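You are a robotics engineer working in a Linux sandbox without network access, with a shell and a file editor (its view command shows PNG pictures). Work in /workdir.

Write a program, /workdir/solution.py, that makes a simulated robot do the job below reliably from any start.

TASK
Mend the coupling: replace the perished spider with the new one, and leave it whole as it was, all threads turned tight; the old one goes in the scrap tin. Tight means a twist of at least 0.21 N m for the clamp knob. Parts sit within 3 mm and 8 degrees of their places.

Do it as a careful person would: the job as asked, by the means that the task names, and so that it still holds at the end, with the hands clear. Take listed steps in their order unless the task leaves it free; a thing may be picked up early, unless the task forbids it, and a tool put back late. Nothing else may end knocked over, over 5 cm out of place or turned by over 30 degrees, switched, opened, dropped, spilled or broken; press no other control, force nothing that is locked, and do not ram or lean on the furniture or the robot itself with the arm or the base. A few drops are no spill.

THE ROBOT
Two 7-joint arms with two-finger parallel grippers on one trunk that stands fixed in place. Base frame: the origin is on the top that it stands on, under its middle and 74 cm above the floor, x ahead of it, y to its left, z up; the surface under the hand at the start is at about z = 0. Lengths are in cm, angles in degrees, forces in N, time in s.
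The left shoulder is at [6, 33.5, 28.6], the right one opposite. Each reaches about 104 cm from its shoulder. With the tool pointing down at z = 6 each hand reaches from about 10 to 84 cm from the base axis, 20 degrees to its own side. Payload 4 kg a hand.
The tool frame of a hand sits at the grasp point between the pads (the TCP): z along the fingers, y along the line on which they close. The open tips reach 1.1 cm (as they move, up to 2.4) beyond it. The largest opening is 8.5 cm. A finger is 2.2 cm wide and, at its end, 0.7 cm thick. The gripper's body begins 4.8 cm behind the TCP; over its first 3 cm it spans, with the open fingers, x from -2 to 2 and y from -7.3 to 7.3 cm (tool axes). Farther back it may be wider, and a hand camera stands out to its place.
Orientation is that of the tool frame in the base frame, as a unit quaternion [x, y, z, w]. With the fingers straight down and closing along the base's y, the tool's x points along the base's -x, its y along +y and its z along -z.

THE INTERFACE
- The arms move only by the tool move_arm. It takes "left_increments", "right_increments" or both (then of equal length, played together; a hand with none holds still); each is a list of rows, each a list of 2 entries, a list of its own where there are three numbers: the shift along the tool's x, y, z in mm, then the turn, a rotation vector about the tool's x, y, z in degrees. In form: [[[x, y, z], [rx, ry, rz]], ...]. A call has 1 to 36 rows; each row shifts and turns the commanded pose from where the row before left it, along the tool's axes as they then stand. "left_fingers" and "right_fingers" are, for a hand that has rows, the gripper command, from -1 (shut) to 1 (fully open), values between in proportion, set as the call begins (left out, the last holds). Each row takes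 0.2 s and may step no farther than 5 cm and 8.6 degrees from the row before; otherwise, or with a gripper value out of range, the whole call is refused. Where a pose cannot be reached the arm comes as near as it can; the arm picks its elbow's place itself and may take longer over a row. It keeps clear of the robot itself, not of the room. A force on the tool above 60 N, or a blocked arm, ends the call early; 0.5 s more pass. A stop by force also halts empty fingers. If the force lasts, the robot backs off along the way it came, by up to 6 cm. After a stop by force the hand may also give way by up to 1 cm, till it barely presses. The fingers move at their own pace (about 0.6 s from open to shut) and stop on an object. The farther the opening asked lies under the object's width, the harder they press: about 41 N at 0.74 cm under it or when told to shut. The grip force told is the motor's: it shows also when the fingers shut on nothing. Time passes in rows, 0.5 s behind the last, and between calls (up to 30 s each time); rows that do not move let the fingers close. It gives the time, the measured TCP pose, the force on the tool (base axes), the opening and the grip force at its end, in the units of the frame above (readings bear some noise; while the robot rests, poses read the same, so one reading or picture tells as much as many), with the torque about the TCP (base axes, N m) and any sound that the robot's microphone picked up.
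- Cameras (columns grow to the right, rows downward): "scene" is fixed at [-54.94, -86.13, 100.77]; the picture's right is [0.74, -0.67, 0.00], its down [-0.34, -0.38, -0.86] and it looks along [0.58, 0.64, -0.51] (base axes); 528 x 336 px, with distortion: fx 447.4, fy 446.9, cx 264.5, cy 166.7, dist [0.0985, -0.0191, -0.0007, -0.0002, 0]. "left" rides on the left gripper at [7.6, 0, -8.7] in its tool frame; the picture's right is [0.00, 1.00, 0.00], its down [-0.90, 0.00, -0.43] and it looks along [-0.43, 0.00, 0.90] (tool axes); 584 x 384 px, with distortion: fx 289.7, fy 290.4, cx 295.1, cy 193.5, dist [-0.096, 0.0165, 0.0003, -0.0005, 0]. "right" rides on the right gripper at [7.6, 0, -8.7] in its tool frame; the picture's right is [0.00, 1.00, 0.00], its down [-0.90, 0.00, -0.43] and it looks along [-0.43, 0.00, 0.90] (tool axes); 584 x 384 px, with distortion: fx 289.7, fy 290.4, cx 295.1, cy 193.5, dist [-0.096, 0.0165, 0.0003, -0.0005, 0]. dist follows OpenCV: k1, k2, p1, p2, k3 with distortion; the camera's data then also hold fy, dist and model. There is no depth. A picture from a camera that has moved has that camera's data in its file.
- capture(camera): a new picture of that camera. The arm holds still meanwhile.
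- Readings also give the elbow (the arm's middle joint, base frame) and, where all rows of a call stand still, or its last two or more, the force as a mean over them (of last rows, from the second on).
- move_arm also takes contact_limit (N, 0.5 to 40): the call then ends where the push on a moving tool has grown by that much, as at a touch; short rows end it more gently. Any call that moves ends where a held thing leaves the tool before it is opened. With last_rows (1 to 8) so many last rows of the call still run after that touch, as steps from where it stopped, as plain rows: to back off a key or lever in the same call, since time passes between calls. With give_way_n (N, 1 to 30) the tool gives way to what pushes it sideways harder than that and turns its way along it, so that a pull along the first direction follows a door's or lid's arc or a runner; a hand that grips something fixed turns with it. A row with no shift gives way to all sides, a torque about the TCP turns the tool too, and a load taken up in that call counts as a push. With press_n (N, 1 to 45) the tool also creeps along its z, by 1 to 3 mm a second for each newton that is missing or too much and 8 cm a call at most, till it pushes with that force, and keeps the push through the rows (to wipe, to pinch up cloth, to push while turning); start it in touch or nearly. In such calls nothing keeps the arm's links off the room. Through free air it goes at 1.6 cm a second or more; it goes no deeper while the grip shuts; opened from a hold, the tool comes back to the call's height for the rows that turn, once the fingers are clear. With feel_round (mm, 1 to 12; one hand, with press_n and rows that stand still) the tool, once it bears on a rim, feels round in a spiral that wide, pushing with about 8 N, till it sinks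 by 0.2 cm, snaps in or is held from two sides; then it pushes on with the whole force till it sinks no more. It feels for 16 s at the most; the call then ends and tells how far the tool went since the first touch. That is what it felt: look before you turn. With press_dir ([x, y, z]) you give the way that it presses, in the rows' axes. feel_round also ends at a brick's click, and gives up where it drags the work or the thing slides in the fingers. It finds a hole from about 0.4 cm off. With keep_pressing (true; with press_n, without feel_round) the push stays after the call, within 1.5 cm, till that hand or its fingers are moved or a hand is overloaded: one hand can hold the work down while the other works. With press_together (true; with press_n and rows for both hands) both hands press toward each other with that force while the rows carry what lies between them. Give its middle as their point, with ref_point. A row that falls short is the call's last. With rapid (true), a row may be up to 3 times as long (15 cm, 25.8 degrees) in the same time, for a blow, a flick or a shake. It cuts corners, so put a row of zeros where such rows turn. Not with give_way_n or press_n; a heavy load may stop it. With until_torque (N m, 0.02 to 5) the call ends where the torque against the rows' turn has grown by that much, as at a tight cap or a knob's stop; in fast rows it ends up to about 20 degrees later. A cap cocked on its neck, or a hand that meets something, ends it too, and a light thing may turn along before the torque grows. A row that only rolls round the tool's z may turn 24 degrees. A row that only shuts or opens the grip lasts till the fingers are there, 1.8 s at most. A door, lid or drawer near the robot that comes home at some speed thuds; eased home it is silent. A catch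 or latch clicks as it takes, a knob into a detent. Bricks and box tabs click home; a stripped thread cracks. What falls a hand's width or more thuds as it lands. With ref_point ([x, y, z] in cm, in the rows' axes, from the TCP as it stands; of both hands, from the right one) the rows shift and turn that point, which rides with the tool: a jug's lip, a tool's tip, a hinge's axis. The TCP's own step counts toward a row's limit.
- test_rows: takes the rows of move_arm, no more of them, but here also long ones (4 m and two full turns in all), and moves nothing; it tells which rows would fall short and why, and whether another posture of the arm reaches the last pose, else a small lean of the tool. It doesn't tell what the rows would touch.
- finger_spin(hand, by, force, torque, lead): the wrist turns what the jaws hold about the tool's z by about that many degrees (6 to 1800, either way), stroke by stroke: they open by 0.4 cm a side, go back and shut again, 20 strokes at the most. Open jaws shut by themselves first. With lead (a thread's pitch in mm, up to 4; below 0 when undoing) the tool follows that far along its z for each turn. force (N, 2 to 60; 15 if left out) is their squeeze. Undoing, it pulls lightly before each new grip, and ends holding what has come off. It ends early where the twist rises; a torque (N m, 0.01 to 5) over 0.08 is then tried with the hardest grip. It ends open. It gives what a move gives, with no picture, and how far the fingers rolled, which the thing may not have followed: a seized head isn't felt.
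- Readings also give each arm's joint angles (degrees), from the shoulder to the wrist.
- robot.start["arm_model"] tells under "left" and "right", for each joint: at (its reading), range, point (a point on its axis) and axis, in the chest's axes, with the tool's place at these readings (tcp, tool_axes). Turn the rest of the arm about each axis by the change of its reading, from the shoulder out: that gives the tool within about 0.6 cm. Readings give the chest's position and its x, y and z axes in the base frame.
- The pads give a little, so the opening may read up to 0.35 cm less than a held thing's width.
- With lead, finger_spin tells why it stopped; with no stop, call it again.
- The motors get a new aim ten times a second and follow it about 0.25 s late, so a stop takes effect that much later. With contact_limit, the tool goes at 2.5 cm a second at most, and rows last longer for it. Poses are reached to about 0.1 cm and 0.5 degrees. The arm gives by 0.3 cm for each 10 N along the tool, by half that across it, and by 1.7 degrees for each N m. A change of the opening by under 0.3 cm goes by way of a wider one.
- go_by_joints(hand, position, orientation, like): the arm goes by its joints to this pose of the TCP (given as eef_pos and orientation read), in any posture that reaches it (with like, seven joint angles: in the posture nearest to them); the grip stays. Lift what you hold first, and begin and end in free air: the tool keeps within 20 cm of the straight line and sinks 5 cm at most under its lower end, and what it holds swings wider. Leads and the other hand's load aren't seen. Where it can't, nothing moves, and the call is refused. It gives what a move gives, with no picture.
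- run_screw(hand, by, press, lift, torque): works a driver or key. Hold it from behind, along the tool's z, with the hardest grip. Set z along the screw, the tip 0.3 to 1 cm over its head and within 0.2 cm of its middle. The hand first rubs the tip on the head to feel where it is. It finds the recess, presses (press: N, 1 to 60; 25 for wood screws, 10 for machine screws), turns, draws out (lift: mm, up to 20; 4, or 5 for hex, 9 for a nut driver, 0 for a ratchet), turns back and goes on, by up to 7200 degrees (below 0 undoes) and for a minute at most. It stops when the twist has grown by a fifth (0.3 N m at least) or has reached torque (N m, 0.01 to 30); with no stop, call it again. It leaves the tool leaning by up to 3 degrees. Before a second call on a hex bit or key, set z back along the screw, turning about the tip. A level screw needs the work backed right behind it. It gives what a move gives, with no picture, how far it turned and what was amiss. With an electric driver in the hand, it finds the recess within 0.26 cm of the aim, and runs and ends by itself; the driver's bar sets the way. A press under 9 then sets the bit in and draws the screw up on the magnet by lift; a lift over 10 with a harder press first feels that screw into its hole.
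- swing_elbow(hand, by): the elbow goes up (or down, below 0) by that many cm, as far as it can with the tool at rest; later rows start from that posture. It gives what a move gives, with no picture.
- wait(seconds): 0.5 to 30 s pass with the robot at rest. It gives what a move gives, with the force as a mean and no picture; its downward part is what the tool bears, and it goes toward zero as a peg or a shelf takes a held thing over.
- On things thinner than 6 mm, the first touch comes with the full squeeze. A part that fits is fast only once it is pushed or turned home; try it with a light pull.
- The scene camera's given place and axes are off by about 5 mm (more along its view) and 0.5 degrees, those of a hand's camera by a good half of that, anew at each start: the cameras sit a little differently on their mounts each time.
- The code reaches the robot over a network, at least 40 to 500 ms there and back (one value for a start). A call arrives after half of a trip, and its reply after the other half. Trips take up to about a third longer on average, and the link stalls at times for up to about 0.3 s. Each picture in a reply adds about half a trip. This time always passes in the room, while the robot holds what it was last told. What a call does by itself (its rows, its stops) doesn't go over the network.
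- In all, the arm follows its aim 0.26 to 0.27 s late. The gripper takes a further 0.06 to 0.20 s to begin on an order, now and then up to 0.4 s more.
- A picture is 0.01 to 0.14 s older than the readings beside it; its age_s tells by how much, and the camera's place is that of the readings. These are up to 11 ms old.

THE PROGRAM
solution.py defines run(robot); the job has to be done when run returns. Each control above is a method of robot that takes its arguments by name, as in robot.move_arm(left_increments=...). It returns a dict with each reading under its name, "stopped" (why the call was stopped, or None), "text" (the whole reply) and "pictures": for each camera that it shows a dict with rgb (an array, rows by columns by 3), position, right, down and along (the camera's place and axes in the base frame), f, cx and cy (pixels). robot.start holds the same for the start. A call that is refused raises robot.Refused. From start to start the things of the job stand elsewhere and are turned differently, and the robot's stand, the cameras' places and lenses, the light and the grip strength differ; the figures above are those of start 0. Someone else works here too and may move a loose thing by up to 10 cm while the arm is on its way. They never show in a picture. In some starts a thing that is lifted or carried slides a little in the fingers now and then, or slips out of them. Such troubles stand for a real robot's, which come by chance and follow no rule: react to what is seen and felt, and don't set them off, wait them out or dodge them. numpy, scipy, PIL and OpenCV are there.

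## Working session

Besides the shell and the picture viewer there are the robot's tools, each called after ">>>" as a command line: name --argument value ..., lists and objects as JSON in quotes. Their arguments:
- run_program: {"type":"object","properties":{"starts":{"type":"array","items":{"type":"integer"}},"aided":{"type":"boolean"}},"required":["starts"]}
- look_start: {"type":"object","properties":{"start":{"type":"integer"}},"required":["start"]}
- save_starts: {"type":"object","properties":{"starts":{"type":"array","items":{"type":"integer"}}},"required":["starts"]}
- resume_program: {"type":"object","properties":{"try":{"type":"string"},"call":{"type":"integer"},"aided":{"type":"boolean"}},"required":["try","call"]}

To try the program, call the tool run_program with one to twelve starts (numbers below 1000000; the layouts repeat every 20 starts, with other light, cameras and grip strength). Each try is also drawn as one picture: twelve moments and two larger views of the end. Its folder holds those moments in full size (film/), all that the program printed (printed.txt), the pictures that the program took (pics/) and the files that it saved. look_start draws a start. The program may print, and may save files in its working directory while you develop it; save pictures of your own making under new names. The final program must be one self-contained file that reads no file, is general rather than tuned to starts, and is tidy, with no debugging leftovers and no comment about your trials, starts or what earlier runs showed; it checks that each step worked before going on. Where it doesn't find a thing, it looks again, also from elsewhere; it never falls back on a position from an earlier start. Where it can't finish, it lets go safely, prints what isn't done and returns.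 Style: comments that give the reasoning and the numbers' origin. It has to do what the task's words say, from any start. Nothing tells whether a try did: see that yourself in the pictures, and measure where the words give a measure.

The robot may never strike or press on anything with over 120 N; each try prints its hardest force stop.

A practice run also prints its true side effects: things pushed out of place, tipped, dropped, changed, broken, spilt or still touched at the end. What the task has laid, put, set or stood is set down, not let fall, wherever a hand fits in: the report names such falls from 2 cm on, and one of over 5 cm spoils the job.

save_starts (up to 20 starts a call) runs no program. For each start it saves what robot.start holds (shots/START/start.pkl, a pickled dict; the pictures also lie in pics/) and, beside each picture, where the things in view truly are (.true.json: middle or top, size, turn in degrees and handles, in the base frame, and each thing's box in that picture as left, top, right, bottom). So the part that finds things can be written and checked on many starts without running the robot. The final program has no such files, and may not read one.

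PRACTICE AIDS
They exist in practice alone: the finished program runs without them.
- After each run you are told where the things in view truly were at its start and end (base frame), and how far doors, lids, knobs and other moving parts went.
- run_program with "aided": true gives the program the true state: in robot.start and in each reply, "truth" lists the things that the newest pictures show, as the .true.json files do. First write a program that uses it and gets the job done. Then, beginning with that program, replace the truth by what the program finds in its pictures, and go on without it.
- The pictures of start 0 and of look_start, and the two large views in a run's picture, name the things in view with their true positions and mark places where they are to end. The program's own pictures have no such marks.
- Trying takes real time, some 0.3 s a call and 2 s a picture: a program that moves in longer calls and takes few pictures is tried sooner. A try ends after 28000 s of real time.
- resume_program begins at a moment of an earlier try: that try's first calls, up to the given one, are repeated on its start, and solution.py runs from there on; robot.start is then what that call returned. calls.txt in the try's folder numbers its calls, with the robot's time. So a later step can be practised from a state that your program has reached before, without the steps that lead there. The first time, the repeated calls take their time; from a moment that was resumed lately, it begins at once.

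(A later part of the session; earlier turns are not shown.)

```bash
cd /workdir; cat src/f_hand.py src/g_bench.py
```

```text
# ---------------------------------------------------------------- the hand

class Setback(Exception):
    """A step went wrong in a way that another try may mend."""


STILL = [[0.0, 0.0, 0.0], [0.0, 0.0, 0.0]]
WIDEST = 8.52


def down(yaw):
    """The tool pointing straight down, with its camera on the side opposite to the heading yaw."""
    return turn("Z", yaw) @ np.diag([-1.0, 1.0, -1.0])


def lean_and_yaw(pose):
    """The tool's orientation as a lean (a level rotation vector, in degrees) applied to down(yaw)."""
    lean = unit(np.cross(-UP, pose[:3, 2])) * angle_between(-UP, pose[:3, 2])
    return lean, bearing(-Rotation.from_rotvec(-np.radians(lean)).apply(pose[:3, 0]))


def difference(start, goal):
    """The step by which nudged() takes start to goal."""
    return np.r_[goal[:3, 3] - start[:3, 3], np.degrees(Rotation.from_matrix(goal[:3, :3] @ start[:3, :3].T).as_rotvec())]


def near(a, b, distance, angle):
    step = difference(a, b)
    return np.linalg.norm(step[:3]) < distance and np.linalg.norm(step[3:]) < angle


def way(start, goal, sweep=None, stride=4.0):
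    """The poses of a straight move in rows that the robot takes (under 5 cm and 8.6 degrees), gentle at
    both ends. sweep is the change of yaw, where it is not to be the shortest."""
    (lean, yaw), (last_lean, last_yaw) = lean_and_yaw(start), lean_and_yaw(goal)
    sweep = wrap(last_yaw - yaw) if sweep is None else sweep
    shift = goal[:3, 3] - start[:3, 3]
    count = math.ceil(max(np.linalg.norm(shift) / stride, (abs(sweep) + np.linalg.norm(last_lean - lean)) / 7.5))
    shares = np.cumsum([0.5] + [1] * (count - 1) + [0.5, 0.2] if count > 1 else [1])
    return [frame(start[:3, 3] + s * shift,
                  Rotation.from_rotvec(np.radians(lean + s * (last_lean - lean))).as_matrix() @ down(yaw + s * sweep))
            for s in shares / shares[-1]]


@lru_cache
def hand_balls(opening):
    """The hand as balls (x, y, z, radius) in the tool's frame: pads, links, body, wrist and camera."""
    tip, inner = fingertip(opening), opening / 2
    finger = [(x, inner + y, tip - 0.1, 0.1) for x in (-1, 0, 1) for y in (0.1, 0.6)]
    finger += [(x, inner + r, tip - back, r) for x in (-0.6, 0.6) for back, r in ((0.9, 0.45), (1.9, 0.55), (2.9, 0.7))]
    finger += [(x, inner + 1.7, tip - back, 1.1) for x in (-0.8, 0.8) for back in (4.7, 6.2)]
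    finger += [(0, y, -6.8, 2.0) for y in (1.2, inner + 1.1)]
    rest = [(0, 0, -11, 4.2), (0, 0, -16, 5), (0, 0, -23, 5.5), (0, 0, -31, 6.5), (7.8, 0, -9.6, 2.8), (4.5, 0, -11, 2.5)]
    return np.array([(x, side * y, z, r) for x, y, z, r in finger for side in (-1, 1)] + rest)


class Hand:
    """One arm with its gripper and camera. Each move is reckoned from the measured pose."""

    def __init__(self, robot, side):
        self.robot, self.side, self.outward = robot, side, 1 if side == "left" else -1
        start, picture = robot.start, robot.start["pictures"][side]
        chest = frame(start["chest position"], np.transpose(start["chest axes"]))
        self.shoulder = apply(chest, start["arm_model"][side]["point"][1])
        self.load = None  # the part between the fingers
        self.note(start)
        axes = Rotation.from_matrix(np.transpose([picture[name] for name in ("right", "down", "along")]))
        self.mount = inverse(self.tool) @ frame(picture["position"], axes.as_matrix())
        self.balance = 1.0

    def note(self, reply):
        def reading(name):
            return reply[f"{self.side}_{name}"]

        self.tool = frame(reading("eef_pos"), Rotation.from_quat(reading("orientation")).as_matrix())
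        self.opening, self.torque, self.last_joint = reading("gripper_width"), reading("ft_torque"), reading("joint angles")[6]

    def look(self):
        picture = self.robot.capture(camera=self.side)["pictures"][self.side]
        return View(picture, self.tool, self.mount, self.opening, self.balance)

    def azimuth(self, pose):
        """The way from the shoulder to the wrist's middle, which is 31 cm behind the TCP."""
        return bearing(apply(pose, (0, 0, -31)) - self.shoulder)

    def twist(self, pose):
        """About how far the last joint is turned from the middle of its range of 350 degrees."""
        return wrap(lean_and_yaw(pose)[1] + 180 - self.azimuth(pose))

    def upright(self, place, twist=0.0):
        return frame(place, down(bearing(np.subtract(place, self.shoulder)) - 180 + twist))

    def sweep_to(self, goal):
        """The change of yaw that takes the tool to the goal without passing the last joint's end."""
        wound = -self.outward * self.last_joint
        wound += wrap(self.twist(self.tool) - wound)
        return wrap(self.azimuth(goal) - self.azimuth(self.tool)) + self.twist(goal) - wound

    def may_reach(self, pose):
        """A quick first test: by the arm model, the wrist gets 24.3 to 73.4 cm from the shoulder."""
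        return 25.5 < np.linalg.norm(apply(pose, (0, 0, -31)) - self.shoulder) < 72 and abs(self.twist(pose)) < 125

    def rows(self, start, poses):
        steps = [inverse(a) @ b for a, b in zip([start] + poses, poses)]
        return [[(10 * s[:3, 3]).tolist(), np.degrees(Rotation.from_matrix(s[:3, :3]).as_rotvec()).tolist()] for s in steps]

    def reaches(self, poses):
        some = poses[::-math.ceil(len(poses) / 36)][::-1]
        return "every row is in reach" in self.robot.test_rows(**{f"{self.side}_increments": self.rows(self.tool, some)})["text"]

    def play(self, rows, **options):
        """Runs the rows and returns why they were stopped, if they were."""
        reply = self.robot.move_arm(**{f"{self.side}_increments": rows}, **options)
        self.note(reply)
        # The fingers are told to close 0.8 under a part's width; with the part they stay within 0.35 of it.
        if self.load and (self.opening < 2 * self.load.size - 0.55 or "left the tool" in (reply["stopped"] or "")):
            lost, self.load = self.load, None
            raise Setback(f"the {lost.name} has left the fingers")
        return reply["stopped"]

    def follow(self, poses, **options):
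        """As play, for poses. An arm that cannot reach falls short without a stop, so the arrival is checked."""
        rows = self.rows(self.tool, poses)
        for first in range(0, len(rows), 36):
            if stopped := self.play(rows[first:first + 36], **options):
                return stopped
        return None if near(self.tool, poses[-1], 1.0, 4.0) else "the arm fell short"

    def go(self, poses):
        if stopped := self.follow(poses):
            raise Setback(f"a move through free air failed: {stopped}")

    def settle(self, goal):
        """The arm arrives up to 0.2 cm off; a few damped corrections take that down to 0.04."""
        self.go(way(self.tool, goal))
        for _ in range(5):
            if apart(self.tool[:3, 3], goal[:3, 3]) < 0.04 and near(self.tool, goal, 0.2, 0.6):
                break
            self.go([nudged(self.tool, 0.7 * difference(self.tool, goal))])

    def feel(self, rise, force):
        """Goes straight up or down in short rows; True if a push of that force ended the move."""
        goal = shifted(self.tool, UP * rise)
        return bool(self.follow(way(self.tool, goal, stride=max(0.1, abs(rise) / 20)), contact_limit=force))

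    def fingers(self, opening):
        self.play([STILL], **{f"{self.side}_fingers": min(2 * opening / WIDEST - 1, 1.0)})

    def grip(self, part):
        """0.8 cm under the width gives the whole squeeze."""
        self.fingers(2 * part.size - 0.8)
        if abs(self.opening - 2 * part.size) > 0.5:
            raise Setback(f"the fingers did not close on the {part.name}")
        self.load = part

    def release(self):
        self.load = None
        self.fingers(self.opening + SPARE)

    def roll(self, angle, pitch=0.0, **options):
        """Turns about the tool's own axis, clockwise from above, following a thread of that pitch."""
        count = math.ceil(abs(angle) / 24)
        return self.play([[[0.0, 0.0, 10 * pitch * angle / 360 / count], [0.0, 0.0, angle / count]]] * count, **options)


SPARE = 1.4  # how much wider than a part the fingers stand as they pass it


# ---------------------------------------------------------------- what stands on the bench

SHAFT_TIP = BOARD + 12.8
JAW_ROOTS = BOARD + 7.8  # the face of the lower hub, on which the spider lies
JAW_TOPS = JAW_ROOTS + 1.4


def block(pose, half_x, half_y, corner, top):
    """An upright prism with round corners that stands on the table; with no half sizes, a cylinder."""
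    return (*pose[:2, 3], *unit(pose[:2, 0] + 1e-9), half_x, half_y, corner, top)


def clearance(blocks, pose, balls):
    """The least gap between the blocks and the balls that ride with the pose."""
    x, y, cos, sin, half_x, half_y, corner, top = blocks.T
    px, py, pz = apply(pose, balls[:, :3]).T[:, :, None]
    along, across = np.abs((px - x) * cos + (py - y) * sin) - half_x, np.abs((py - y) * cos - (px - x) * sin) - half_y

    def outside(a, b):
        return np.hypot(np.maximum(a, 0), np.maximum(b, 0)) + np.minimum(np.maximum(a, b), 0)

    return (outside(outside(along, across) - corner, pz - top) - balls[:, 3:]).min()


class Bench:
    """Where things were last seen. The board is a fixture round the pump; its sizes are from plan views."""

    def __init__(self, pump, shoulders):
        self.pump, self.shoulders = pump, shoulders
        self.things = {part: self.seat(part) for part in (KNOB, HUB, OLD)}
        self.felt = []  # blocks for whatever was met where the board should have been bare

    @property
    def shaft(self):
        return self.pump[:3, 3]

    def seat(self, part, spin=0.0):
        return self.pump @ frame(UP * part.seat, turn("Z", spin))

    def on_shaft(self, pose):
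        return apart(pose[:3, 3], self.shaft) < 1.0 and pose[2, 3] > JAW_ROOTS

    def in_tin(self, place):
        return TIN in self.things and all(np.abs(apply(inverse(self.things[TIN]), place)[:2]) < (4.7, 5.7))

    def within(self, place, margin):
        """Whether the place is over the board or no farther than margin from it."""
        return all(np.abs(apply(inverse(self.pump), place)[:2]) < np.add((15.5, 36), margin))

    def floor(self, place):
        return BOARD + 0.4 if self.in_tin(place) else BOARD if self.within(place, 0) else 0.0

    def floors(self):
        blocks = [block(self.pump, 200, 200, 0, 0), block(self.pump, 15.5, 36, 0, BOARD)]
        return np.array(blocks + [block(self.things[TIN], 4.7, 5.7, 0, BOARD + 0.4)] if TIN in self.things else blocks)

    def obstacles(self, but=None):
        def fixed(x, y, half_x, half_y, corner, height):
            return block(self.pump @ frame((x, y, 0)), half_x, half_y, corner, BOARD + height)

        blocks = [fixed(0, 0, 4.2, 5.7, 0.8, 1.5), fixed(0, 0, 6.2, 4.8, 0, 1.2), fixed(0, 0, 3.1, 7.6, 0, 1.2),  # foot, cleats
                  fixed(0, 0, 0, 5.4, 1.5, 4.2), fixed(0, 0, 0, 0, 4.3, 5.2),  # ports, casing
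                  fixed(0, 0, 0, 0, 2.2, JAW_TOPS - BOARD), fixed(0, 0, 0, 0, 0.4, SHAFT_TIP - BOARD),
                  fixed(-2, -18.5, 3, 1.7, 0, 1.2)]  # the two rails
        # Behind the board is where the leaflet and the other belongings stand; the leaflet leans back.
        blocks += [fixed(front + 30, 0, 30, 100, 0, height) for front, height in ((17, 8), (20, 17), (23, 27))]
        blocks += [block(frame(shoulder), 0, 0, 6.5, shoulder[2] + 6) for shoulder in self.shoulders]
        for part, pose in self.things.items():
            if part is TIN:
                blocks += [block(pose @ frame((x, y, 0)), 0 if x else 4.8, 0 if y else 5.8, 0.25, BOARD + 2.8)
                           for x, y in ((4.85, 0), (-4.85, 0), (0, 5.85), (0, -5.85))]
            elif part is not but:
                radius = part.size if abs(pose[2, 2]) > 0.95 else part.shape.radius
                blocks.append(block(frame(pose[:3, 3]), 0, 0, radius, part.shape.top(pose)))
        return np.array(blocks + self.felt)

    def candidates(self, part, views):
        """(place, height of its support) where the views suggest the part, best first: on the bench, or
        somewhere on the stack."""
        found = [(merit, place, self.floor(place)) for merit, place in blobs(views, part, BOARD + 1.5)
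                 if self.within(place, (7, 20))]
        on_stack = [(merit, place, max(JAW_ROOTS, place[2] - part.shape.top(frame())))
                    for level in np.arange(JAW_ROOTS + 0.7, SHAFT_TIP + 3, 1.2) if part is not TIN
                    for merit, place in blobs(views, part, level) if apart(place, self.shaft) < 3.5]
        found += sorted(on_stack, key=lambda f: -f[0])[:2]
        return [(place, support) for _, place, support in sorted(found, key=lambda f: -f[0])]

    def free_spots(self, hand):
        """(cost, place) of the roomiest places on the board that the hand reaches pointing straight down."""
        obstacles, spots = self.obstacles(), []
        for x, y in itertools.product(range(-10, 11, 2), range(-30, 31, 2)):
            place = apply(self.pump, (x, y, 0))
            room = clearance(obstacles, frame(place), np.array([[0, 0, 0.5, 0]]))
            if room > 4.5 and 28 < apart(place, hand.shoulder) < 55 and not self.in_tin(place):
                spots.append((3 * max(9 - room, 0) + 0.1 * apart(place, self.shaft), place))
        best = []
        for cost, place in sorted(spots, key=lambda s: s[0]):
            if all(apart(place, other) > 5 for _, other in best):
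                best.append((cost, place))
        return best[:6]


# ---------------------------------------------------------------- ways to take a part and to lay it down
# The tool may pitch about the line on which the fingers close: 40 degrees with the camera going down,
# 58 with it going up; beyond that, camera or body would come near the board. The difference between
# the pitch at taking and at laying down turns a fallen part upright, a quarter turn at a time.

PITCHES = range(-40, 57, 8)


def pitch_cost(pitch):
    if not -41 < pitch < 58:
        return math.inf
    return 0.15 * abs(pitch) + 25 * (pitch / (58 if pitch > 0 else 40)) ** 2


def slant_in_hand(part, axis):
    """The pitch at which the tool holds the part upright; axis is the part's, in the tool's frame."""
    return wrap(math.degrees(math.atan2(axis[0], -axis[2])), 180 if part.legged else 360)


def room_cost(obstacles, tool, part):
    """What it costs to come near things with the fingers closed on the part and open round it."""
    gap = min(clearance(obstacles, tool, hand_balls(2 * part.size + more)) for more in (0, SPARE))
    return 15 * max(1.2 - gap, 0) if gap > 0.1 else math.inf


def grasps(bench, part, pose):
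    """(cost, tool pose) for each way to take the part; the cost counts how upright it can then be laid."""
    axis, obstacles, floors = pose[:3, 2], bench.obstacles(but=part), bench.floors()
    level = unit(np.cross(axis, UP)) if abs(axis[2]) < 0.999 and not part.legged else pose[:3, 0]
    reach = fingertip(2 * part.size) - part.bite
    for angle in range(0, 360, 60 if part.legged else 15):
        closing = Rotation.from_rotvec(math.radians(angle) * axis).apply(level)
        ahead = unit(closing * closing[2] - UP)
        for pitch in PITCHES if abs(closing[2]) < 0.55 else ():
            axes = np.transpose([np.cross(closing, ahead), closing, ahead]) @ turn("Y", pitch)
            tool = frame(apply(pose, UP * part.pinch) - reach * axes[:, 2], axes)
            # A pitched pad comes down corner first, so it is held that much higher.
            higher = max(0.25 - clearance(floors, tool, hand_balls(2 * part.size)), 0)
            if higher < 0.3 + 1.1 * abs(axes[2, 0]):
                tool = shifted(tool, UP * higher)
                slant = slant_in_hand(part, axis @ axes)
                then = min([rest + pitch_cost(wrap(slant - side * rest)) for rest in part.rests for side in (-1, 1)] + [300])
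                yield pitch_cost(pitch) + then + 40 * abs(closing[2]) + room_cost(obstacles, tool, part), tool


def placings(bench, part, grip, spots):
    """(cost, tool pose) for each way to lay the part down at one of the spots; grip is its pose in the hand."""
    obstacles = bench.obstacles()
    axis = -grip[:3, 2] if part.legged and grip[2, 2] > 0 else grip[:3, 2]
    closing = unit((0, 1, 0) - axis * axis[1])
    held = np.transpose([np.cross(closing, axis), closing, axis])  # the part's axis and the closing line, in the tool
    for slant, yaw in itertools.product({side * rest for rest in part.rests for side in (-1, 1)}, range(0, 360, 15)):
        axes = turn("ZY", yaw, slant) @ held.T
        pitch = math.degrees(math.atan2(axes[2, 0], -axes[2, 2]))
        for cost, place in spots if pitch_cost(pitch) < math.inf else ():
            tool = part.shape.resting(place, axes @ grip[:3, :3], bench.floor(place)) @ inverse(grip)
            yield cost + abs(slant) + pitch_cost(pitch) + room_cost(obstacles, tool, part), tool
```

```bash
cd /workdir; cat src/h_job.py
```

```text
# ---------------------------------------------------------------- the job

class GiveUp(Exception):
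    """The job cannot be finished."""


TRIES = 8  # at each step
CRUISE = 19.5  # the TCP's least height on its way: the fingertips then pass over the whole stack
HOVER = 4.5  # over a grasp: the fingertips are then higher than any of the parts can stand
THREAD = 0.125  # the knob's pitch
STROKE = 200  # a turn of the wrist that keeps well inside its range
TIGHT = 0.32  # N m: half as much again as the 0.21 asked, since a reading scatters by about 0.03


class Job:
    def __init__(self, robot):
        self.hands = [Hand(robot, side) for side in ("left", "right")]
        self.hand = self.bench = None
        self.grip = None  # the held part's pose in the tool's frame
        self.blocked = []  # grasps on whose way the fingers met something
        self.jaws = None  # the heading of one of the lower hub's jaws, in the pump's frame

    def steps(self):
        return [("find the pump", self.survey),
                ("find the new spider", lambda: self.locate(NEW)),
                ("find the scrap tin", lambda: self.locate(TIN)),
                ("take off the clamp knob", lambda: self.put_aside(KNOB)),
                ("take off the pulley hub", lambda: self.put_aside(HUB)),
                ("see how the jaws stand", self.read_jaws),
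                ("put the perished spider in the scrap tin", self.scrap),
                ("fit the new spider", lambda: self.fit_on_shaft(NEW, self.jaws + 30)),
                ("fit the pulley hub", lambda: self.fit_on_shaft(HUB, self.jaws + 60)),
                ("screw the clamp knob tight", self.screw_on),
                ("check the scrap tin", self.check_tin),
                ("bring the hand clear", self.withdraw)]

    def persist(self, step, refused):
        """Each step starts from wherever its part is, so after a setback it is simply begun again."""
        for _ in range(TRIES):
            try:
                self.let_go()
                return step()
            except (Setback, refused) as why:
                print(f"Trying again: {why}.")
        raise GiveUp

    def let_go(self):
        """Lays down whatever the hand holds, or leaves it where it is fast, and lifts the open hand."""
        hand = self.hand
        if hand is None:
            return
        if hand.load and self.lift():
            self.set_down(self.bench.free_spots(hand))
        if hand.load or hand.opening < 2.5:
            hand.release()

    # ------------------------------------------------------------ getting about

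    def route(self, goal):
        """Up, across and down, at the least height that clears everything; None if there is none."""
        hand = self.hand
        if near(hand.tool, goal, HOVER + 1, 10) and apart(hand.tool[:3, 3], goal[:3, 3]) < 1:
            return way(hand.tool, goal)
        balls, obstacles = hand_balls(round(hand.opening, 1)), self.bench.obstacles()
        if hand.load:
            balls = np.vstack([balls, (*self.grip[:3, 3], hand.load.shape.radius)])
        for height in np.arange(max(hand.tool[2, 3], goal[2, 3], CRUISE), 46, 2):
            begin, end = (frame(at(pose[:3, 3], height), pose[:3, :3]) for pose in (hand.tool, goal))
            across = way(begin, end, hand.sweep_to(goal))
            if all(clearance(obstacles, pose, balls) > 0.5 for pose in across):
                return way(hand.tool, begin) + across + way(end, goal)
        return None

    def approach(self, options, above, purpose):
        """Goes to that height above the cheapest of the (cost, tool pose) options that the arm can get to,
        and returns the pose."""
        hand = self.hand
        options = [(cost + 0.04 * abs(hand.twist(tool)), tool) for cost, tool in options
                   if cost < math.inf and hand.may_reach(tool)]
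        for _, tool in sorted(options, key=lambda option: option[0])[:40]:
            route = self.route(shifted(tool, UP * above))
            if route and hand.reaches(route + way(route[-1], tool)):
                hand.go(route)
                return tool
        raise Setback(f"no clear way to {purpose}")

    def look_at(self, place, height, twist=0):
        """A picture from over the place, or from as near to that as the arm and the surroundings allow."""
        hand, obstacles, options = self.hand, self.bench.obstacles(), []
        for back, higher in itertools.product((0, 5, -5, 10, -10, 20), (0, 4, 8)):
            tool = hand.upright(at(place, height + higher) - back * heading(bearing(place - hand.shoulder)), twist)
            if clearance(obstacles, tool, hand_balls(WIDEST)) > 1:
                options.append((abs(back) + higher, tool))
        self.approach(options, 0, "a viewpoint")
        return hand.look()

    def withdraw(self):
        self.approach([(0, self.hand.upright((35, 30 * self.hand.outward, 38)))], 0, "withdraw")

    # ------------------------------------------------------------ finding things

    def survey(self):
        """Finds the pump, gives the work to the arm on its side, and calibrates that arm's camera."""
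        self.hand = None

        def fly(hand, x, y):
            goal = frame((x, y * hand.outward, 38), down(180))  # high over all that stands on the bench
            hand.go(way(hand.tool, goal, hand.sweep_to(goal)))

        # The hand that starts nearer the middle makes room first.
        hands = sorted(self.hands, key=lambda hand: abs(hand.tool[1, 3]))
        for hand in hands:
            fly(hand, 35, 30)
        for (x, y), hand in itertools.product([(35, 30), (35, 50), (45, 15), (25, 15)], hands[::-1]):
            fly(hand, x, y)
            view = hand.look()
            if (pump := find_pump(view)) is not None:
                break
            fly(hand, 35, 30)
        else:
            raise Setback("the pump is not in sight")
        if pump[1, 3] * hand.outward < 0:
            fly(hand, 35, 30)
            hand = next(other for other in hands if other is not hand)
            fly(hand, pump[0, 3] + 5, abs(pump[1, 3]))
            view = hand.look()
        fly(next(other for other in hands if other is not hand), 30, 60)
        hand.balance = hand.balance * white_balance(view, pump)
        self.hand, self.bench = hand, Bench(pump, [each.shoulder for each in hands])
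        self.calibrate()

    def calibrate(self):
        """The camera's given place is up to 0.5 cm off, and the bores leave 0.1. Views of the bolts and the
        knob from two heights, with the wrist turned both ways, give its true place along with the pump's."""
        hand, bench = self.hand, self.bench
        views = [self.look_at(bench.shaft, height, twist)
                 for height, twist in ((36, 0), (30, 90), (21, 90), (21, 0), (30, -90), (21, -90))]
        pump, mount = bench.pump, hand.mount
        for within in (1.6, 0.6):
            for view in views:
                view.camera = view.tool @ mount
            sightings = [(view, *s) for view in views for s in sight_bolts(view, pump, within) + sight_knob(view, pump)]
            if len(sightings) < 12:
                raise Setback("too little of the pump was seen")
            pump, mount, miss = adjust(sightings, bench.pump, hand.mount, np.array([3, 3, 5] + [0.4] * 6))
        if miss > 0.6:
            raise Setback("the views of the pump do not agree")
        hand.mount, self.bench = mount, Bench(pump, bench.shoulders)

    def follow_pump(self, view):
        """The pump has about 1 mm of play between its cleats."""
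        sightings = [(view, *s) for s in sight_bolts(view, self.bench.pump, 0.6)]
        if len(sightings) >= 2:
            sigma = np.array([0.1, 0.1, 0.5] + [1e-6] * 6)
            self.bench.pump = adjust(sightings, self.bench.pump, self.hand.mount, sigma)[0]

    def locate(self, part):
        """The part's pose: where it was last seen, or else where a search finds it. The search looks for its
        colour from high up, first round the hand, then takes a close look at each likely place from two sides."""
        bench = self.bench
        if part in bench.things:
            return bench.things[part]
        for middle in [self.hand.tool[:3, 3]] + [apply(bench.pump, (0, y, 0)) for y in (0, -28, 28)]:
            for place, _ in bench.candidates(part, [self.look_at(middle, 38, twist) for twist in (-25, 25)])[:3]:
                views = [self.look_at(place, max(CRUISE, place[2] + 8), twist) for twist in (40, -40)]
                found = [recognise(part, views, [part.shape.resting(spot, axes, support) for axes in attitudes(part)], 0.7 * part.size)
                         for spot, support in bench.candidates(part, views)[:3] if apart(spot, place) < 13]
                pose, score = max(found + [(None, 0)], key=lambda f: f[1])
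                if score > part.sure:
                    return self.remember(part, pose, views)
        raise Setback(f"the {part.name} is not in sight")

    def remember(self, part, pose, views):
        """A fit's tilt is good to about 5 degrees, so a part that seems so nearly level is fitted as level."""
        pose = part.normal(pose)
        if abs(pose[2, 2]) > math.cos(math.radians(6)):
            level = turn("ZX", bearing(pose[:3, 0]), 0 if pose[2, 2] > 0 else 180)
            pose = fit(part, frame(pose[:3, 3], level), views, [0.3, 0.3, 0.3, 1e-3, 1e-3, 5])[0]
        self.bench.things[part] = pose
        return pose

    def confirm(self, part, view):
        """The part's pose in a new picture. If it is no longer about where it was, it is forgotten."""
        pose, score = recognise_again(part, view, self.bench.things.pop(part))
        if score < part.sure:
            raise Setback(f"the {part.name} is not where it was expected")
        return self.remember(part, pose, [view])

    def check_grip(self):
        """Measures how the part sits in the fingers, as it may slide there. Returns the picture."""
        hand, part = self.hand, self.hand.load
        view, guess = hand.look(), hand.tool @ self.grip
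        pose, score = recognise_again(part, view, guess)
        if score < part.sure - 0.1:
            raise Setback(f"the {part.name} is not seen well in the fingers")
        # The pads centre it and square it to themselves; what is left is a slide along them or a pivot between them.
        grip = inverse(hand.tool) @ pose
        axis = unit((self.grip if angle_between(grip[:3, 2], self.grip[:3, 2]) < 6 else grip)[:3, 2] * (1, 0, 1))
        first = unit(grip[:3, 0] - axis * (grip[:3, 0] @ axis))
        grip = frame(grip[:3, 3] * (1, 0, 1), np.transpose([first, np.cross(axis, first), axis]))
        pose = fit(part, hand.tool @ grip, [view], [0.3, 0.02, 0.3, 0.1, 0.4, 5], hand.tool[:3, :3])[0]
        self.grip = inverse(hand.tool) @ pose
        return view

    # ------------------------------------------------------------ taking and laying down

    def pick(self, part):
        hand, bench = self.hand, self.bench
        pose = self.locate(part)
        for _ in range(3):
            options = [(cost + 200 * any(near(tool, bad, 1.5, 20) or near(tool @ HALF_TURN, bad, 1.5, 20) for bad in self.blocked), tool)
                       for cost, tool in grasps(bench, part, pose)]
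            tool = self.approach(options, HOVER, f"take the {part.name}")
            hand.fingers(2 * part.size + SPARE)
            # Someone may have moved it meanwhile, so it is looked at once more from just above.
            planned, pose = pose, self.confirm(part, hand.look())
            turned_by = abs(wrap(bearing(pose[:3, 0]) - bearing(planned[:3, 0]), 60)) * part.legged
            if max(turned_by, angle_between(pose[:3, 2], planned[:3, 2]) / 2) < 5 and apart(pose[:3, 3], planned[:3, 3]) < 0.7:
                break
        tool = shifted(tool, pose[:3, 3] - planned[:3, 3])
        hand.settle(shifted(tool, UP * (HOVER - 1)))
        if hand.feel(tool[2, 3] - hand.tool[2, 3], 4) and hand.tool[2, 3] > tool[2, 3] + 0.4:
            self.blocked.append(tool)
            raise Setback(f"the fingers met something beside the {part.name}")
        if apart(hand.tool[:3, 3], tool[:3, 3]) > 0.06:
            hand.settle(frame(at(tool[:3, 3], hand.tool[2, 3]), tool[:3, :3]))
        self.grip = inverse(hand.tool) @ bench.things.pop(part)
        hand.grip(part)
        if part is KNOB and bench.on_shaft(pose):
            self.unscrew()
        if not self.lift():
            raise Setback(f"the {part.name} does not come free")
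        self.check_grip()

    def lift(self):
        """Draws the held part straight up, off the shaft or the board; False if it is held back."""
        hand = self.hand
        pose = hand.tool @ self.grip
        rise = SHAFT_TIP + 1 - hand.load.shape.bottom(pose) if self.bench.on_shaft(pose) else 3
        return not hand.feel(max(rise, 1), 12)

    def set_down(self, spots):
        """Lays the held part at one of the spots, as upright as the grip allows, and looks that it lies there."""
        hand, bench, part = self.hand, self.bench, self.hand.load
        tool = self.approach(placings(bench, part, self.grip, spots), HOVER, f"lay down the {part.name}")
        # It goes on past the reckoned height until it touches, so that it is never let fall.
        hand.feel(tool[2, 3] - 0.8 - hand.tool[2, 3], 4)
        pose = part.normal(hand.tool @ self.grip)
        if hand.tool[2, 3] > tool[2, 3] + 1.1:
            if bench.in_tin(pose[:3, 3]):
                del bench.things[TIN]
            else:
                bench.felt.append(block(pose, 0, 0, 3, part.shape.bottom(pose)))
            raise Setback(f"something is in the way of the {part.name}")
        hand.release()
        hand.go(way(hand.tool, shifted(tool, UP * HOVER), stride=2))
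        if tilt(pose) < 10:  # laid on its side it settles or rolls, and is searched for anew
            bench.things[part] = pose
            self.confirm(part, hand.look())

    def put_aside(self, part):
        self.pick(part)
        self.set_down(self.bench.free_spots(self.hand))
        self.locate(part)

    def fetch(self, part):
        """Takes the part in a grip fit for the shaft; one that lies otherwise is first laid upright."""
        for _ in range(5):
            self.pick(part)
            slant = slant_in_hand(part, self.grip[:3, 2])
            if abs(slant) < (4 if part is KNOB else 28) and (part is not KNOB or abs(self.grip[0, 3]) < 0.25):
                return
            self.set_down(self.bench.free_spots(self.hand))
        raise Setback(f"the {part.name} does not get upright")

    # ------------------------------------------------------------ taking the coupling apart

    def wind_up(self, twist):
        """Lets go of the knob, turns the wrist to this twist about the shaft, and grips it again."""
        hand = self.hand
        hand.release()
        hand.roll(hand.twist(hand.tool) - twist)
        if apart(hand.tool[:3, 3], self.bench.shaft) > 0.08:
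            hand.settle(hand.upright(at(self.bench.shaft, hand.tool[2, 3]), twist))
        hand.grip(KNOB)

    def unscrew(self):
        """Turns the knob back, stroke by stroke, until it follows a light pull. Its thread has under 6 turns."""
        for _ in range(16):
            if not self.hand.feel(0.5, 6):
                return
            self.wind_up(-STROKE / 2)
            self.hand.roll(-STROKE, THREAD)
        raise Setback("the knob does not come off")

    def read_jaws(self):
        """The lower hub's jaws fill every second gap between the old spider's legs: their tops are bright,
        while the empty gaps lie in shadow."""
        bench = self.bench
        view = self.look_at(bench.shaft, 18.5)
        self.follow_pump(view)
        bench.things[OLD] = bench.seat(OLD)
        gap = bearing(self.confirm(OLD, view)[:3, 0]) + 30
        spots = np.array([[at(bench.shaft, JAW_TOPS) + r * heading(gap + 60 * k + a) for r in (1.7, 1.9, 2.1) for a in (-5, 0, 5)]
                          for k in range(6)])
        light = np.median(view.sample(view.smooth[..., 2], view.project(spots)), axis=1)
        self.jaws = gap + 60 * (light[1::2].sum() > light[::2].sum()) - bearing(bench.pump[:3, 0])

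    def scrap(self):
        self.pick(OLD)
        tin = self.locate(TIN)[:3, 3]
        tin = self.confirm(TIN, self.look_at(tin, CRUISE))[:3, 3]
        self.set_down([(0, tin)])
        self.confirm(TIN, self.look_at(tin, CRUISE))
        if not self.bench.in_tin(self.locate(OLD)[:3, 3]):
            raise Setback("the perished spider lies beside the tin")

    def check_tin(self):
        view = self.look_at(self.locate(TIN)[:3, 3], CRUISE)
        self.locate(OLD)
        self.confirm(TIN, view)
        if not self.bench.in_tin(self.confirm(OLD, view)[:3, 3]):
            self.scrap()

    # ------------------------------------------------------------ putting it together

    def align(self, goal):
        """Brings the held part's bore 0.4 cm over the shaft's tip; goal() gives its pose when seated.
        Part and pump are measured in the same picture, right where it matters."""
        hand, part = self.hand, self.hand.load
        rise = UP * (SHAFT_TIP + 0.4 - BOARD - part.seat - part.bore)
        for _ in range(4):
            self.follow_pump(self.check_grip())
            tool = shifted(goal(), rise) @ inverse(self.grip)
            if apart(hand.tool[:3, 3], tool[:3, 3]) < 0.05 and near(hand.tool, tool, 0.25, 1.2):
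                break
            hand.settle(tool)

    def over_shaft(self, spins, twist=0):
        """Takes the held part over the shaft at the handiest of these spins, and returns that spin."""
        hand, bench, part = self.hand, self.bench, self.hand.load
        if part.legged and self.grip[2, 2] > 0:
            self.grip = self.grip @ FLIP
        tools = [bench.seat(part, spin) @ inverse(self.grip) for spin in spins]
        costs = [room_cost(bench.obstacles(), tool, part) + 0.1 * abs(hand.twist(tool) - twist) for tool in tools]
        above = SHAFT_TIP + 1 - part.shape.bottom(bench.seat(part))
        tool = self.approach(list(zip(costs, tools)), above, f"bring the {part.name} to the shaft")
        return next(spin for spin, option in zip(spins, tools) if option is tool)

    def height_over_seat(self):
        return (self.hand.tool @ self.grip)[2, 3] - BOARD - self.hand.load.seat

    def fit_on_shaft(self, part, spin):
        hand, bench = self.hand, self.bench
        self.fetch(part)
        self.over_shaft([spin + more for more in range(0, 360, part.period)])

        def goal():
            """Of the seated poses that look alike, the one nearest to the part's present heading."""
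            now = bearing((hand.tool @ self.grip)[:3, 0]) - bearing(bench.pump[:3, 0])
            return bench.seat(part, now + wrap(spin - now, part.period))

        self.align(goal)
        hand.feel(-self.height_over_seat() - 0.6, 5)
        if self.height_over_seat() > 2.2:  # it stands on the shaft's tip
            hand.play([STILL] * 3, press_n=5, press_dir=(-UP @ hand.tool[:3, :3]).tolist(), feel_round=3)
            hand.feel(-self.height_over_seat() - 0.6, 5)
        # Legs and jaws have about 2.5 degrees of play. Standing on the jaws, it is tried a little to either side.
        for change in (3, -6, 9, -12) + ((66, 3, -6) if part is HUB else ()):
            if not 0.7 < self.height_over_seat() < 2.2:
                break
            about = frame(bench.shaft) @ frame(UP * 0.3, turn("Z", change)) @ frame(-bench.shaft)
            hand.feel(0.3, 12)
            hand.go(way(hand.tool, shifted(about @ hand.tool, -UP * 0.3)))
            hand.feel(-self.height_over_seat() - 0.6, 5)
        if self.height_over_seat() > 0.7:
            raise Setback(f"the {part.name} does not go home")
        bench.things[part] = frame(bench.seat(part)[:3, 3], (hand.tool @ self.grip)[:3, :3])
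        hand.release()
        hand.go(way(hand.tool, shifted(hand.tool, UP * (HOVER + 1)), stride=2))
        self.check_seated(part, 0.5)

    def check_seated(self, part, tolerance):
        pose = self.confirm(part, self.hand.look())
        if not self.bench.on_shaft(pose) or tilt(pose) > 6 or pose[2, 3] > BOARD + part.seat + tolerance:
            raise Setback(f"the {part.name} is not home")

    def screw_on(self):
        hand, bench = self.hand, self.bench
        self.fetch(KNOB)
        self.over_shaft(range(0, 360, 10), STROKE / 2)
        self.align(lambda: frame(bench.seat(KNOB)[:3, 3], turn("Z", bearing((hand.tool @ self.grip)[:3, 0]))))
        # The thread starts somewhere within a turn: the knob is turned about its own bore under a light
        # press, until it no longer follows a pull.
        for _ in range(4):
            hand.feel(-1.2, 4)
            axis = frame((hand.tool @ self.grip)[:3, 3])
            hand.follow([axis @ frame(axes=turn("Z", -a)) @ inverse(axis) @ hand.tool for a in range(8, STROKE + 1, 8)], press_n=4)
            if hand.feel(0.4, 6):
                break
            hand.feel(-1.2, 4)
            self.wind_up(STROKE / 2)
        else:
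            raise Setback("the knob's thread does not catch")
        for _ in range(16):
            self.wind_up(STROKE / 2)
            if hand.roll(STROKE, THREAD, until_torque=0.1) and self.tighten():
                break
        else:
            raise Setback("the knob does not get tight")
        bench.things[KNOB] = bench.seat(KNOB)
        hand.release()
        hand.go(way(hand.tool, shifted(hand.tool, UP * HOVER), stride=2))
        self.check_seated(KNOB, 0.35)  # it stands 0.7 higher where its thread begins

    def tighten(self):
        """Goes on in steps of 2 degrees, some 0.05 N m each, until three readings at rest show the twist."""
        hand = self.hand
        for _ in range(20):
            hand.roll(2)
            twists = [hand.torque[2]]
            while len(twists) < 3 and np.mean(twists) > TIGHT:
                hand.play([STILL])
                twists.append(hand.torque[2])
            if np.mean(twists) > TIGHT:
                print(f"The knob is tightened to {np.mean(twists):.2f} N m.")
                return True
        return False


HALF_TURN = frame(axes=turn("Z", 180))


def run(robot):
    job = Job(robot)
    steps = job.steps()
    for done, (_, step) in enumerate(steps):
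        try:
            job.persist(step, robot.Refused)
        except GiveUp:
            print("Not done: " + "; ".join(name for name, _ in steps[done:]) + ".")
            return
    print("The coupling is mended.")
```

```bash
cd /workdir; cat dev/e6.py; cat dev/lib1.py; cat dev/h.py; cat dev/chk.py | head -50; ls runs/010_start21 runs/010_start21/* | head -60
```

```text
def roll(A, deg, lead=0.0, per=24.0, **kw):
    n = int(math.ceil(abs(deg) / per))
    A.move([[[0, 0, lead * deg / 360 / n], [0, 0, deg / n]]] * n, **kw)
    A.log('roll', deg)
def settle(A, p, R, n=4, tol=0.045):
    p = np.array(p, float)
    A.go(p, R)
    for i in range(n):
        e = A.p - p; e[2] = 0
        if np.linalg.norm(e) < tol: break
        A.go(A.cp - 0.7 * e, R)
def width(w): return min(1, w / 8.52 * 2 - 1)
def run(robot):
    k = np.array(truth(robot.start, 'clamp knob')['centre'])
    side = 1 if k[1] > 0 else -1
    A = Arm(robot, 'left' if side > 0 else 'right'); B = Arm(robot, 'right' if side > 0 else 'left')
    sh = np.array(robot.start['arm_model'][A.name]['point'][1])
    az = lambda x: math.degrees(math.atan2(x[1] - sh[1], x[0] - sh[0]))
    known = {}
    def T(name=None):
        for t in A.r['truth']: known[t['name']] = t
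        tr(A.r, *ALL)
        return known.get(name)
    def shot(tag):
        A.shot(tag); A.take(robot.wait(seconds=0.5)); T()
    def P(xy, z): return np.array([xy[0], xy[1], z], float)
    def lower(z, lim=3):
        d = A.cp[2] - z
        A.go(P(A.cp, z), contact_limit=lim, nmin=int(d / 0.2) + 1, ease=False); T()
    turn_to(B, [35, -side * 30, 38], -180)
    turn_to(A, [35, side * 30, 38], -180); shot('s0')
    mid = az(k) - 180
    turn_to(A, P(k, 22), mid - 100); A.grip(width(4.4)); shot('k0')
    settle(A, P(k, 16.3), down(mid - 100))
    for i in range(14):
        A.grip(-1 if i == 0 else width(2.5))
        roll(A, -200, 1.25)
        if i >= 9:
            z0 = A.p[2]; c0 = A.cp.copy()
            A.go(A.cp + [0, 0, 0.5], contact_limit=6, nmin=5, ease=False); T()
            if not A.r['stopped']: break
            A.go(c0)
        A.grip(width(4.2)); roll(A, 200)
    shot('k1')
    A.go(A.cp + [0, 0, 1.5])
    kp = k[:2] + [5, 14]; hp = k[:2] + [5, 23]
    turn_to(A, P(kp, 18.5), -180); T()
    A.go(P(kp, 5.2)); shot('k2'); lower(3.3); A.grip(width(4.6)); A.go(P(kp, 8)); shot('k3')
    A.go(P(kp, 20), fingers=width(7.2))
    k = np.array(T('pulley hub')['centre'])
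    A.go(P(k, 18)); shot('h0')
    settle(A, P(k, 13.3), down(-180)); shot('h1'); A.grip(-1); shot('h2')
    A.go(P(A.cp, 19.2), step=1.5); shot('h3')
    A.go(P(hp, 19.2)); T(); A.go(P(hp, 6.4)); shot('h4'); lower(4.4); A.grip(width(7.2)); A.go(P(hp, 9)); shot('h5')
    A.go(P(hp, 20)); A.go(P(k, 18), down(-210), fingers=width(6.6)); shot('o0')
    k = np.array(T('oil pump')['centre'])
    settle(A, P(k, 11.6), down(-210)); shot('o1'); A.grip(width(4.8)); shot('o2')
    A.go(P(A.cp, 18), step=1.2); shot('o3')
    tin = np.array(T('scrap tin')['centre'])
    A.go(P(tin, 18)); shot('t0'); tin = np.array(T('scrap tin')['centre'])
    A.go(P(tin, 18)); A.go(P(tin, 5.4)); shot('t1'); lower(3.4); A.grip(width(6.4)); A.go(P(tin, 12)); shot('t2')
    A.go(P(tin, 20))
    A.go(P(k, 17)); shot('b0'); A.go(P(k, 20))
    sp = T('new spider')
    if np.linalg.norm(np.array(sp['centre'][:2]) - sh[:2]) < 24.5: return
    for i in range(3):
        c = np.array(sp['centre']); y = az(c) - 180; y = y + wrap(sp['yaw'] - y, 60)
        A.go(P(c, A.cp[2]), down(y), fingers=width(6.8)); A.go(P(c, 8)); shot('n0_%d' % i)
        sp = T('new spider')
        if np.linalg.norm(np.array(sp['centre']) - c) < 0.2: break
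    settle(A, P(c, 3.95), down(y)); shot('n1'); A.grip(width(4.7)); shot('n2')
    A.go(P(c, 18)); T()
    A.go(P(k, 18), down(-210)); shot('n3')
    k = np.array(T('oil pump')['centre'])
    def aim(name, z, R):
        o = np.array(T(name)['centre']) - A.p
        print('offset', o)
        settle(A, P(k - o, z), R)
    aim('new spider', 17.2, down(-210)); shot('n4')
    lower(11.4, 4); shot('n5'); A.grip(width(6.6)); A.go(P(A.cp, 17)); shot('n6'); A.go(P(A.cp, 20))
    c = np.array(T('pulley hub')['centre'])
    A.go(P(c, 20), down(-180), fingers=width(7.2)); A.go(P(c, 9)); shot('g0'); c = np.array(T('pulley hub')['centre'])
    settle(A, P(c, 5.4), down(-180)); A.grip(-1); A.go(P(c, 19.2)); T(); A.go(P(k, 19.2)); shot('g1')
    aim('pulley hub', 18.6, down(-180)); lower(12.8, 5); shot('g2'); A.grip(width(7.2)); A.go(P(A.cp, 18)); shot('g3'); A.go(P(A.cp, 20))
    c = np.array(T('clamp knob')['centre'])
    A.go(P(c, 20), down(-180), fingers=width(4.6)); A.go(P(c, 8)); shot('j0'); c = np.array(T('clamp knob')['centre'])
    settle(A, P(c, 4.3), down(-180)); A.grip(width(2.5)); A.go(P(c, 18.5)); T()
    turn_to(A, P(k, 18.5), mid + 100); shot('j1')
    aim('clamp knob', 17.6, down(mid + 100)); lower(16.2, 4); shot('j2')
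    for i in range(14):
        if i < 2:
            roll(A, 200, 0, per=12, press_n=4); A.sync()
        else: roll(A, 200, 1.25, until_torque=0.1)
        T()
        if A.r['stopped']: break
        if i < 2:
            c0 = A.cp.copy()
            A.go(A.cp + [0, 0, 0.4], contact_limit=6, nmin=4, ease=False); T(); A.go(c0)
        A.grip(width(4.2)); roll(A, -200); A.grip(width(2.5))
    shot('j3')
    A.grip(-1)
    for i in range(25):
        A.move([[[0, 0, 0], [0, 0, 3]]]); A.log('tight')
        if abs(A.t[2]) > 0.36: break
    T()
    A.grip(width(5)); A.go(P(A.cp, 21)); shot('j4')
import math, time, pickle
import numpy as np, cv2
from scipy.spatial.transform import Rotation as Rot
np.set_printoptions(precision=3, suppress=True, linewidth=200)
def down(yaw=0.0, pitch=0.0):
    R = np.diag([-1.0, 1.0, -1.0])
    return Rot.from_euler('z', yaw, degrees=True).as_matrix() @ Rot.from_euler('y', -pitch, degrees=True).as_matrix() @ R
import builtins
_LOG = open('log.txt', 'w')
def print(*a): builtins.print(*a, file=_LOG, flush=True)
STILL = [[0, 0, 0], [0, 0, 0]]
class Arm:
    def __init__(s, robot, name):
        s.robot, s.name = robot, name
        s.take(robot.start); s.sync()
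    def sync(s): s.cp, s.cR = s.p.copy(), s.R.copy()
    def take(s, r):
        s.r = r
        n = s.name
        s.p = np.array(r[n + '_eef_pos'], float)
        s.R = Rot.from_quat(r[n + '_orientation']).as_matrix()
        s.f = np.array(r[n + '_contact_force']); s.t = np.array(r[n + '_ft_torque'])
        s.w = r[n + '_gripper_width']; s.q = r[n + '_joint angles']; s.gf = r[n + '_grip_force']
        return r
    def rows(s, p, R, step=4.0, turn=8.0, nmin=1, ease=True):
        d = np.asarray(p, float) - s.cp
        rv = Rot.from_matrix(s.cR.T @ R).as_rotvec()
        n = max(nmin, int(math.ceil(np.linalg.norm(d) / step)), int(math.ceil(np.degrees(np.linalg.norm(rv)) / turn)))
        w = np.r_[0.5, np.ones(n - 1), 0.5, 0.2] if ease and n > 1 else np.ones(n)
        w = w / w.sum()
        out = []; Ri = s.cR
        for k in w:
            out.append([(Ri.T @ d * k * 10).tolist(), np.degrees(rv * k).tolist()])
            Ri = Ri @ Rot.from_rotvec(rv * k).as_matrix()
        return out
    def go(s, p, R=None, fingers=None, step=4.0, turn=8.0, nmin=1, ease=True, rest=0, **kw):
        R = s.cR if R is None else R
        rows = s.rows(p, R, step, turn, nmin, ease) + [STILL] * rest
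        for i in range(0, len(rows), 36):
            s.move(rows[i:i + 36], fingers, **kw)
            if s.r['stopped']: break
        s.log('go')
        return s.r
    def move(s, rows, fingers=None, **kw):
        a = {s.name + '_increments': rows}
        if fingers is not None: a[s.name + '_fingers'] = fingers
        s.take(s.robot.move_arm(**a, **kw))
        p0 = s.cp.copy()
        for t, rv in rows:
            s.cp = s.cp + s.cR @ np.array(t) / 10
            s.cR = s.cR @ Rot.from_rotvec(np.radians(rv)).as_matrix()
        if s.r['stopped']:
            d = s.cp - p0
            if np.linalg.norm(d) > 1e-6 and all(np.allclose(rv, 0, atol=1e-6) for t, rv in rows):
                d /= np.linalg.norm(d); s.cp = p0 + d * ((s.p - p0) @ d)
            else: s.sync()
        return s.r
    def grip(s, v, n=1):
        s.move([STILL] * n, v); s.log('grip', v)
    def log(s, *a):
        print('[%.1f]' % s.r['clock'], s.name[0], *a, '| p', s.p, 'e', (s.p - s.cp).round(2), np.degrees(Rot.from_matrix(s.R @ s.cR.T).as_rotvec()).round(2), 'f', s.f, 't', s.t, 'w', s.w, s.gf, 'q', np.round(s.q).astype(int), (s.r['stopped'] or '')[:110])
    def shot(s, tag, cam=None):
        cam = cam or s.name
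        r = s.robot.capture(camera=cam)
        pic = r['pictures'][cam]
        pickle.dump(dict(pic=pic, p=s.p, R=s.R, w=s.w, truth=r.get('truth')), open(tag + '.pkl', 'wb'))
        return pic
def truth(r, name):
    for t in r['truth']:
        if t['name'] == name: return t
def extra(r):
    return [l for l in r['text'].split('\n') if not l.startswith(('left_', 'right_', 'chest', 'clock'))]
def tr(r, *names):
    print('   TRUE', '; '.join('%s %s %s %s' % (t['name'], t.get('centre'), t['yaw'], t.get('tilt')) for t in r.get('truth', []) if t['name'] in names))
ALL = ('clamp knob', 'pulley hub', 'perished spider', 'new spider')

def wrap(a, period=360.0): return (a + period / 2) % period - period / 2
def turn_to(A, p, yaw1, pitch=0):
    sh = np.array(A.robot.start['arm_model'][A.name]['point'][1])
    az = lambda x: math.degrees(math.atan2(x[1] - sh[1], x[0] - sh[0]))
    y = A.cR[:, 1]; yaw0 = math.degrees(math.atan2(y[1], y[0])) - 90
    est = az(A.cp) - 180 + A.q[6] * (-1 if A.name == 'left' else 1)
    yaw0 = est + wrap(yaw0 - est)
    yaw1 = az(p) - 180 + wrap(yaw1 - az(p) + 180)
    n = int(abs(yaw1 - yaw0) // 170) + 1
    p0 = A.cp.copy()
    for i in range(1, n + 1):
        A.go(p0 + (np.array(p) - p0) * i / n, down(yaw0 + (yaw1 - yaw0) * i / n, pitch))
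import sys,os,pickle,glob,time
os.chdir('/workdir')
for f in sorted(glob.glob('src/[a-h]_*.py')): exec(compile(open(f).read(),f,'exec'))
np.set_printoptions(precision=3,suppress=True,linewidth=200)
def nominal(d):
    p=d['pic']; cam=frame(p['position'],np.stack([p['right'],p['down'],p['along']],1))
    U,_,V=np.linalg.svd(cam[:3,:3]); cam[:3,:3]=U@V
    return inverse(frame(d['p'],d['R']))@cam
def loadv(f,mount=None,bal=1.0):
    d=pickle.load(open(f,'rb'))
    v=View(d['pic'],frame(d['p'],d['R']),nominal(d) if mount is None else mount,d['w'],bal); v.truth={t['name']:t for t in d['truth'] or []}; v.name=f[5:-4]; v.mount=nominal(d) if mount is None else mount
    return v
def tile(ims,cols,out):
    ims=list(ims)
    while len(ims)%cols: ims.append(np.zeros_like(ims[0]))
    cv2.imwrite(out,np.vstack([np.hstack(ims[i:i+cols]) for i in range(0,len(ims),cols)]))
def draw(v,part,pose,half=None,text='',n=300):
    half=(half or part.shape.radius*1.3)*v.pixels_per_cm(pose[:3,3]); c=v.project(pose[:3,3]); k=n/2/half
    M=np.array([[k,0,n/2-k*c[0]],[0,k,n/2-k*c[1]]]); im=cv2.warpAffine(v.rgb[:,:,::-1].copy(),M,(n,n),flags=cv2.INTER_CUBIC); im=np.clip(im,0,255).astype(np.uint8)
    _,px,_,outer=part.shape.edges(pose,v)
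    for q,o in zip(px@M[:,:2].T+M[:,2],outer): cv2.circle(im,tuple((q*16).round().astype(int)),16,(255,255,0) if o else (255,0,255),-1,cv2.LINE_AA,4)
    cv2.putText(im,v.name[4:].replace('start','')+' '+text,(3,12),0,0.42,(0,255,255),1); return im
def calib(files,knobs):
    vs=[loadv(f) for f in files]; mount=vs[0].mount; pump=find_pump(vs[0]); m0=mount; p0=pump
    for within in (1.6,0.6):
        for v in vs: v.camera=v.tool@mount; v.__dict__.pop('open_sight',None)
        obs=[(v,*s) for v,k in zip(vs,knobs) for s in sight_bolts(v,pump,within)+(sight_knob(v,pump) if k else [])]
        pump,mount,miss=adjust(obs,p0,m0,np.array([3,3,5,.4,.4,.4,.4,.4,.4]))
    return pump,mount,miss,obs,m0
MOUNTS=pickle.load(open('tmp/mounts.pkl','rb'))
def lv(f):
    if not f.endswith('.pkl'): f='runs/'+f+'.pkl'
    d=os.path.dirname(f); key=d
    if key not in BAL:
        v=loadv(d+'/'+surv(d)+'.pkl',MOUNTS[d]); BAL[key]=white_balance(v,frame(at(v.truth['oil pump']['centre'],1.4)))
    return loadv(f,MOUNTS[d],BAL[key])
BAL={}
def surv(d): return 's0' if '008' in d else ('sr' if d[-2:] in('28','34') else 'sl')
R8=sorted(glob.glob('runs/008*')); R10=sorted(glob.glob('runs/010*'))
def tpose(v,part,dyaw=0):
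    t=v.truth.get(part.name)
    return None if t is None else frame(t['centre'],turn('Z',t['yaw']+dyaw))
import sys,symtable,builtins
src=open(sys.argv[1]).read(); top=symtable.symtable(src,'f','exec')
defined={s.get_name() for s in top.get_symbols() if s.is_assigned() or s.is_imported() or s.is_namespace()}|set(dir(builtins))
used=set()
def walk(t):
    for s in t.get_symbols():
        if s.is_referenced() and (s.is_global() or t is top):
            used.add(s.get_name())
            if s.get_name() not in defined: print('UNDEFINED',s.get_name(),'in',t.get_name())
        if t is not top and t.get_type()=='function' and s.is_local() and s.is_assigned() and not s.is_referenced() and not s.get_name().startswith('_') and not any(s.get_name() in c.get_identifiers() for c in t.get_children()): print('unused local',s.get_name(),'in',t.get_name())
    for c in t.get_children(): walk(c)
walk(top)
if len(sys.argv)>2: print('unused globals',[s.get_name() for s in top.get_symbols() if s.get_name() not in used and s.get_name()!='run'])
print('checked')
runs/010_start21/c0.pkl
runs/010_start21/c1.pkl
runs/010_start21/c2.pkl
runs/010_start21/c3.pkl
runs/010_start21/c4.pkl
runs/010_start21/c5.pkl
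runs/010_start21/c6.pkl
runs/010_start21/calls.txt
runs/010_start21/dh0.pkl
runs/010_start21/dh1.pkl
runs/010_start21/dh2.pkl
runs/010_start21/dh3.pkl
runs/010_start21/dhh.pkl
runs/010_start21/dhi.pkl
runs/010_start21/dk0.pkl
runs/010_start21/dk1.pkl
runs/010_start21/dk2.pkl
runs/010_start21/dk3.pkl
runs/010_start21/dkh.pkl
runs/010_start21/dki.pkl
runs/010_start21/do0.pkl
runs/010_start21/do1.pkl
runs/010_start21/do2.pkl
runs/010_start21/do3.pkl
runs/010_start21/doh.pkl
runs/010_start21/doi.pkl
runs/010_start21/end.pkl
runs/010_start21/f0.pkl
runs/010_start21/f1.pkl
runs/010_start21/f2.pkl
runs/010_start21/f3.pkl
runs/010_start21/f4.pkl
runs/010_start21/f5.pkl
runs/010_start21/f6.pkl
runs/010_start21/film.png
runs/010_start21/h0.pkl
runs/010_start21/log.txt
runs/010_start21/o0.pkl
runs/010_start21/printed.txt
runs/010_start21/sl.pkl
runs/010_start21/solution.py
runs/010_start21/sr.pkl

runs/010_start21:
c0.pkl
c1.pkl
c2.pkl
c3.pkl
c4.pkl
c5.pkl
c6.pkl
calls.txt
dh0.pkl
dh1.pkl
dh2.pkl
dh3.pkl
dhh.pkl
dhi.pkl
dk0.pkl
dk1.pkl
```

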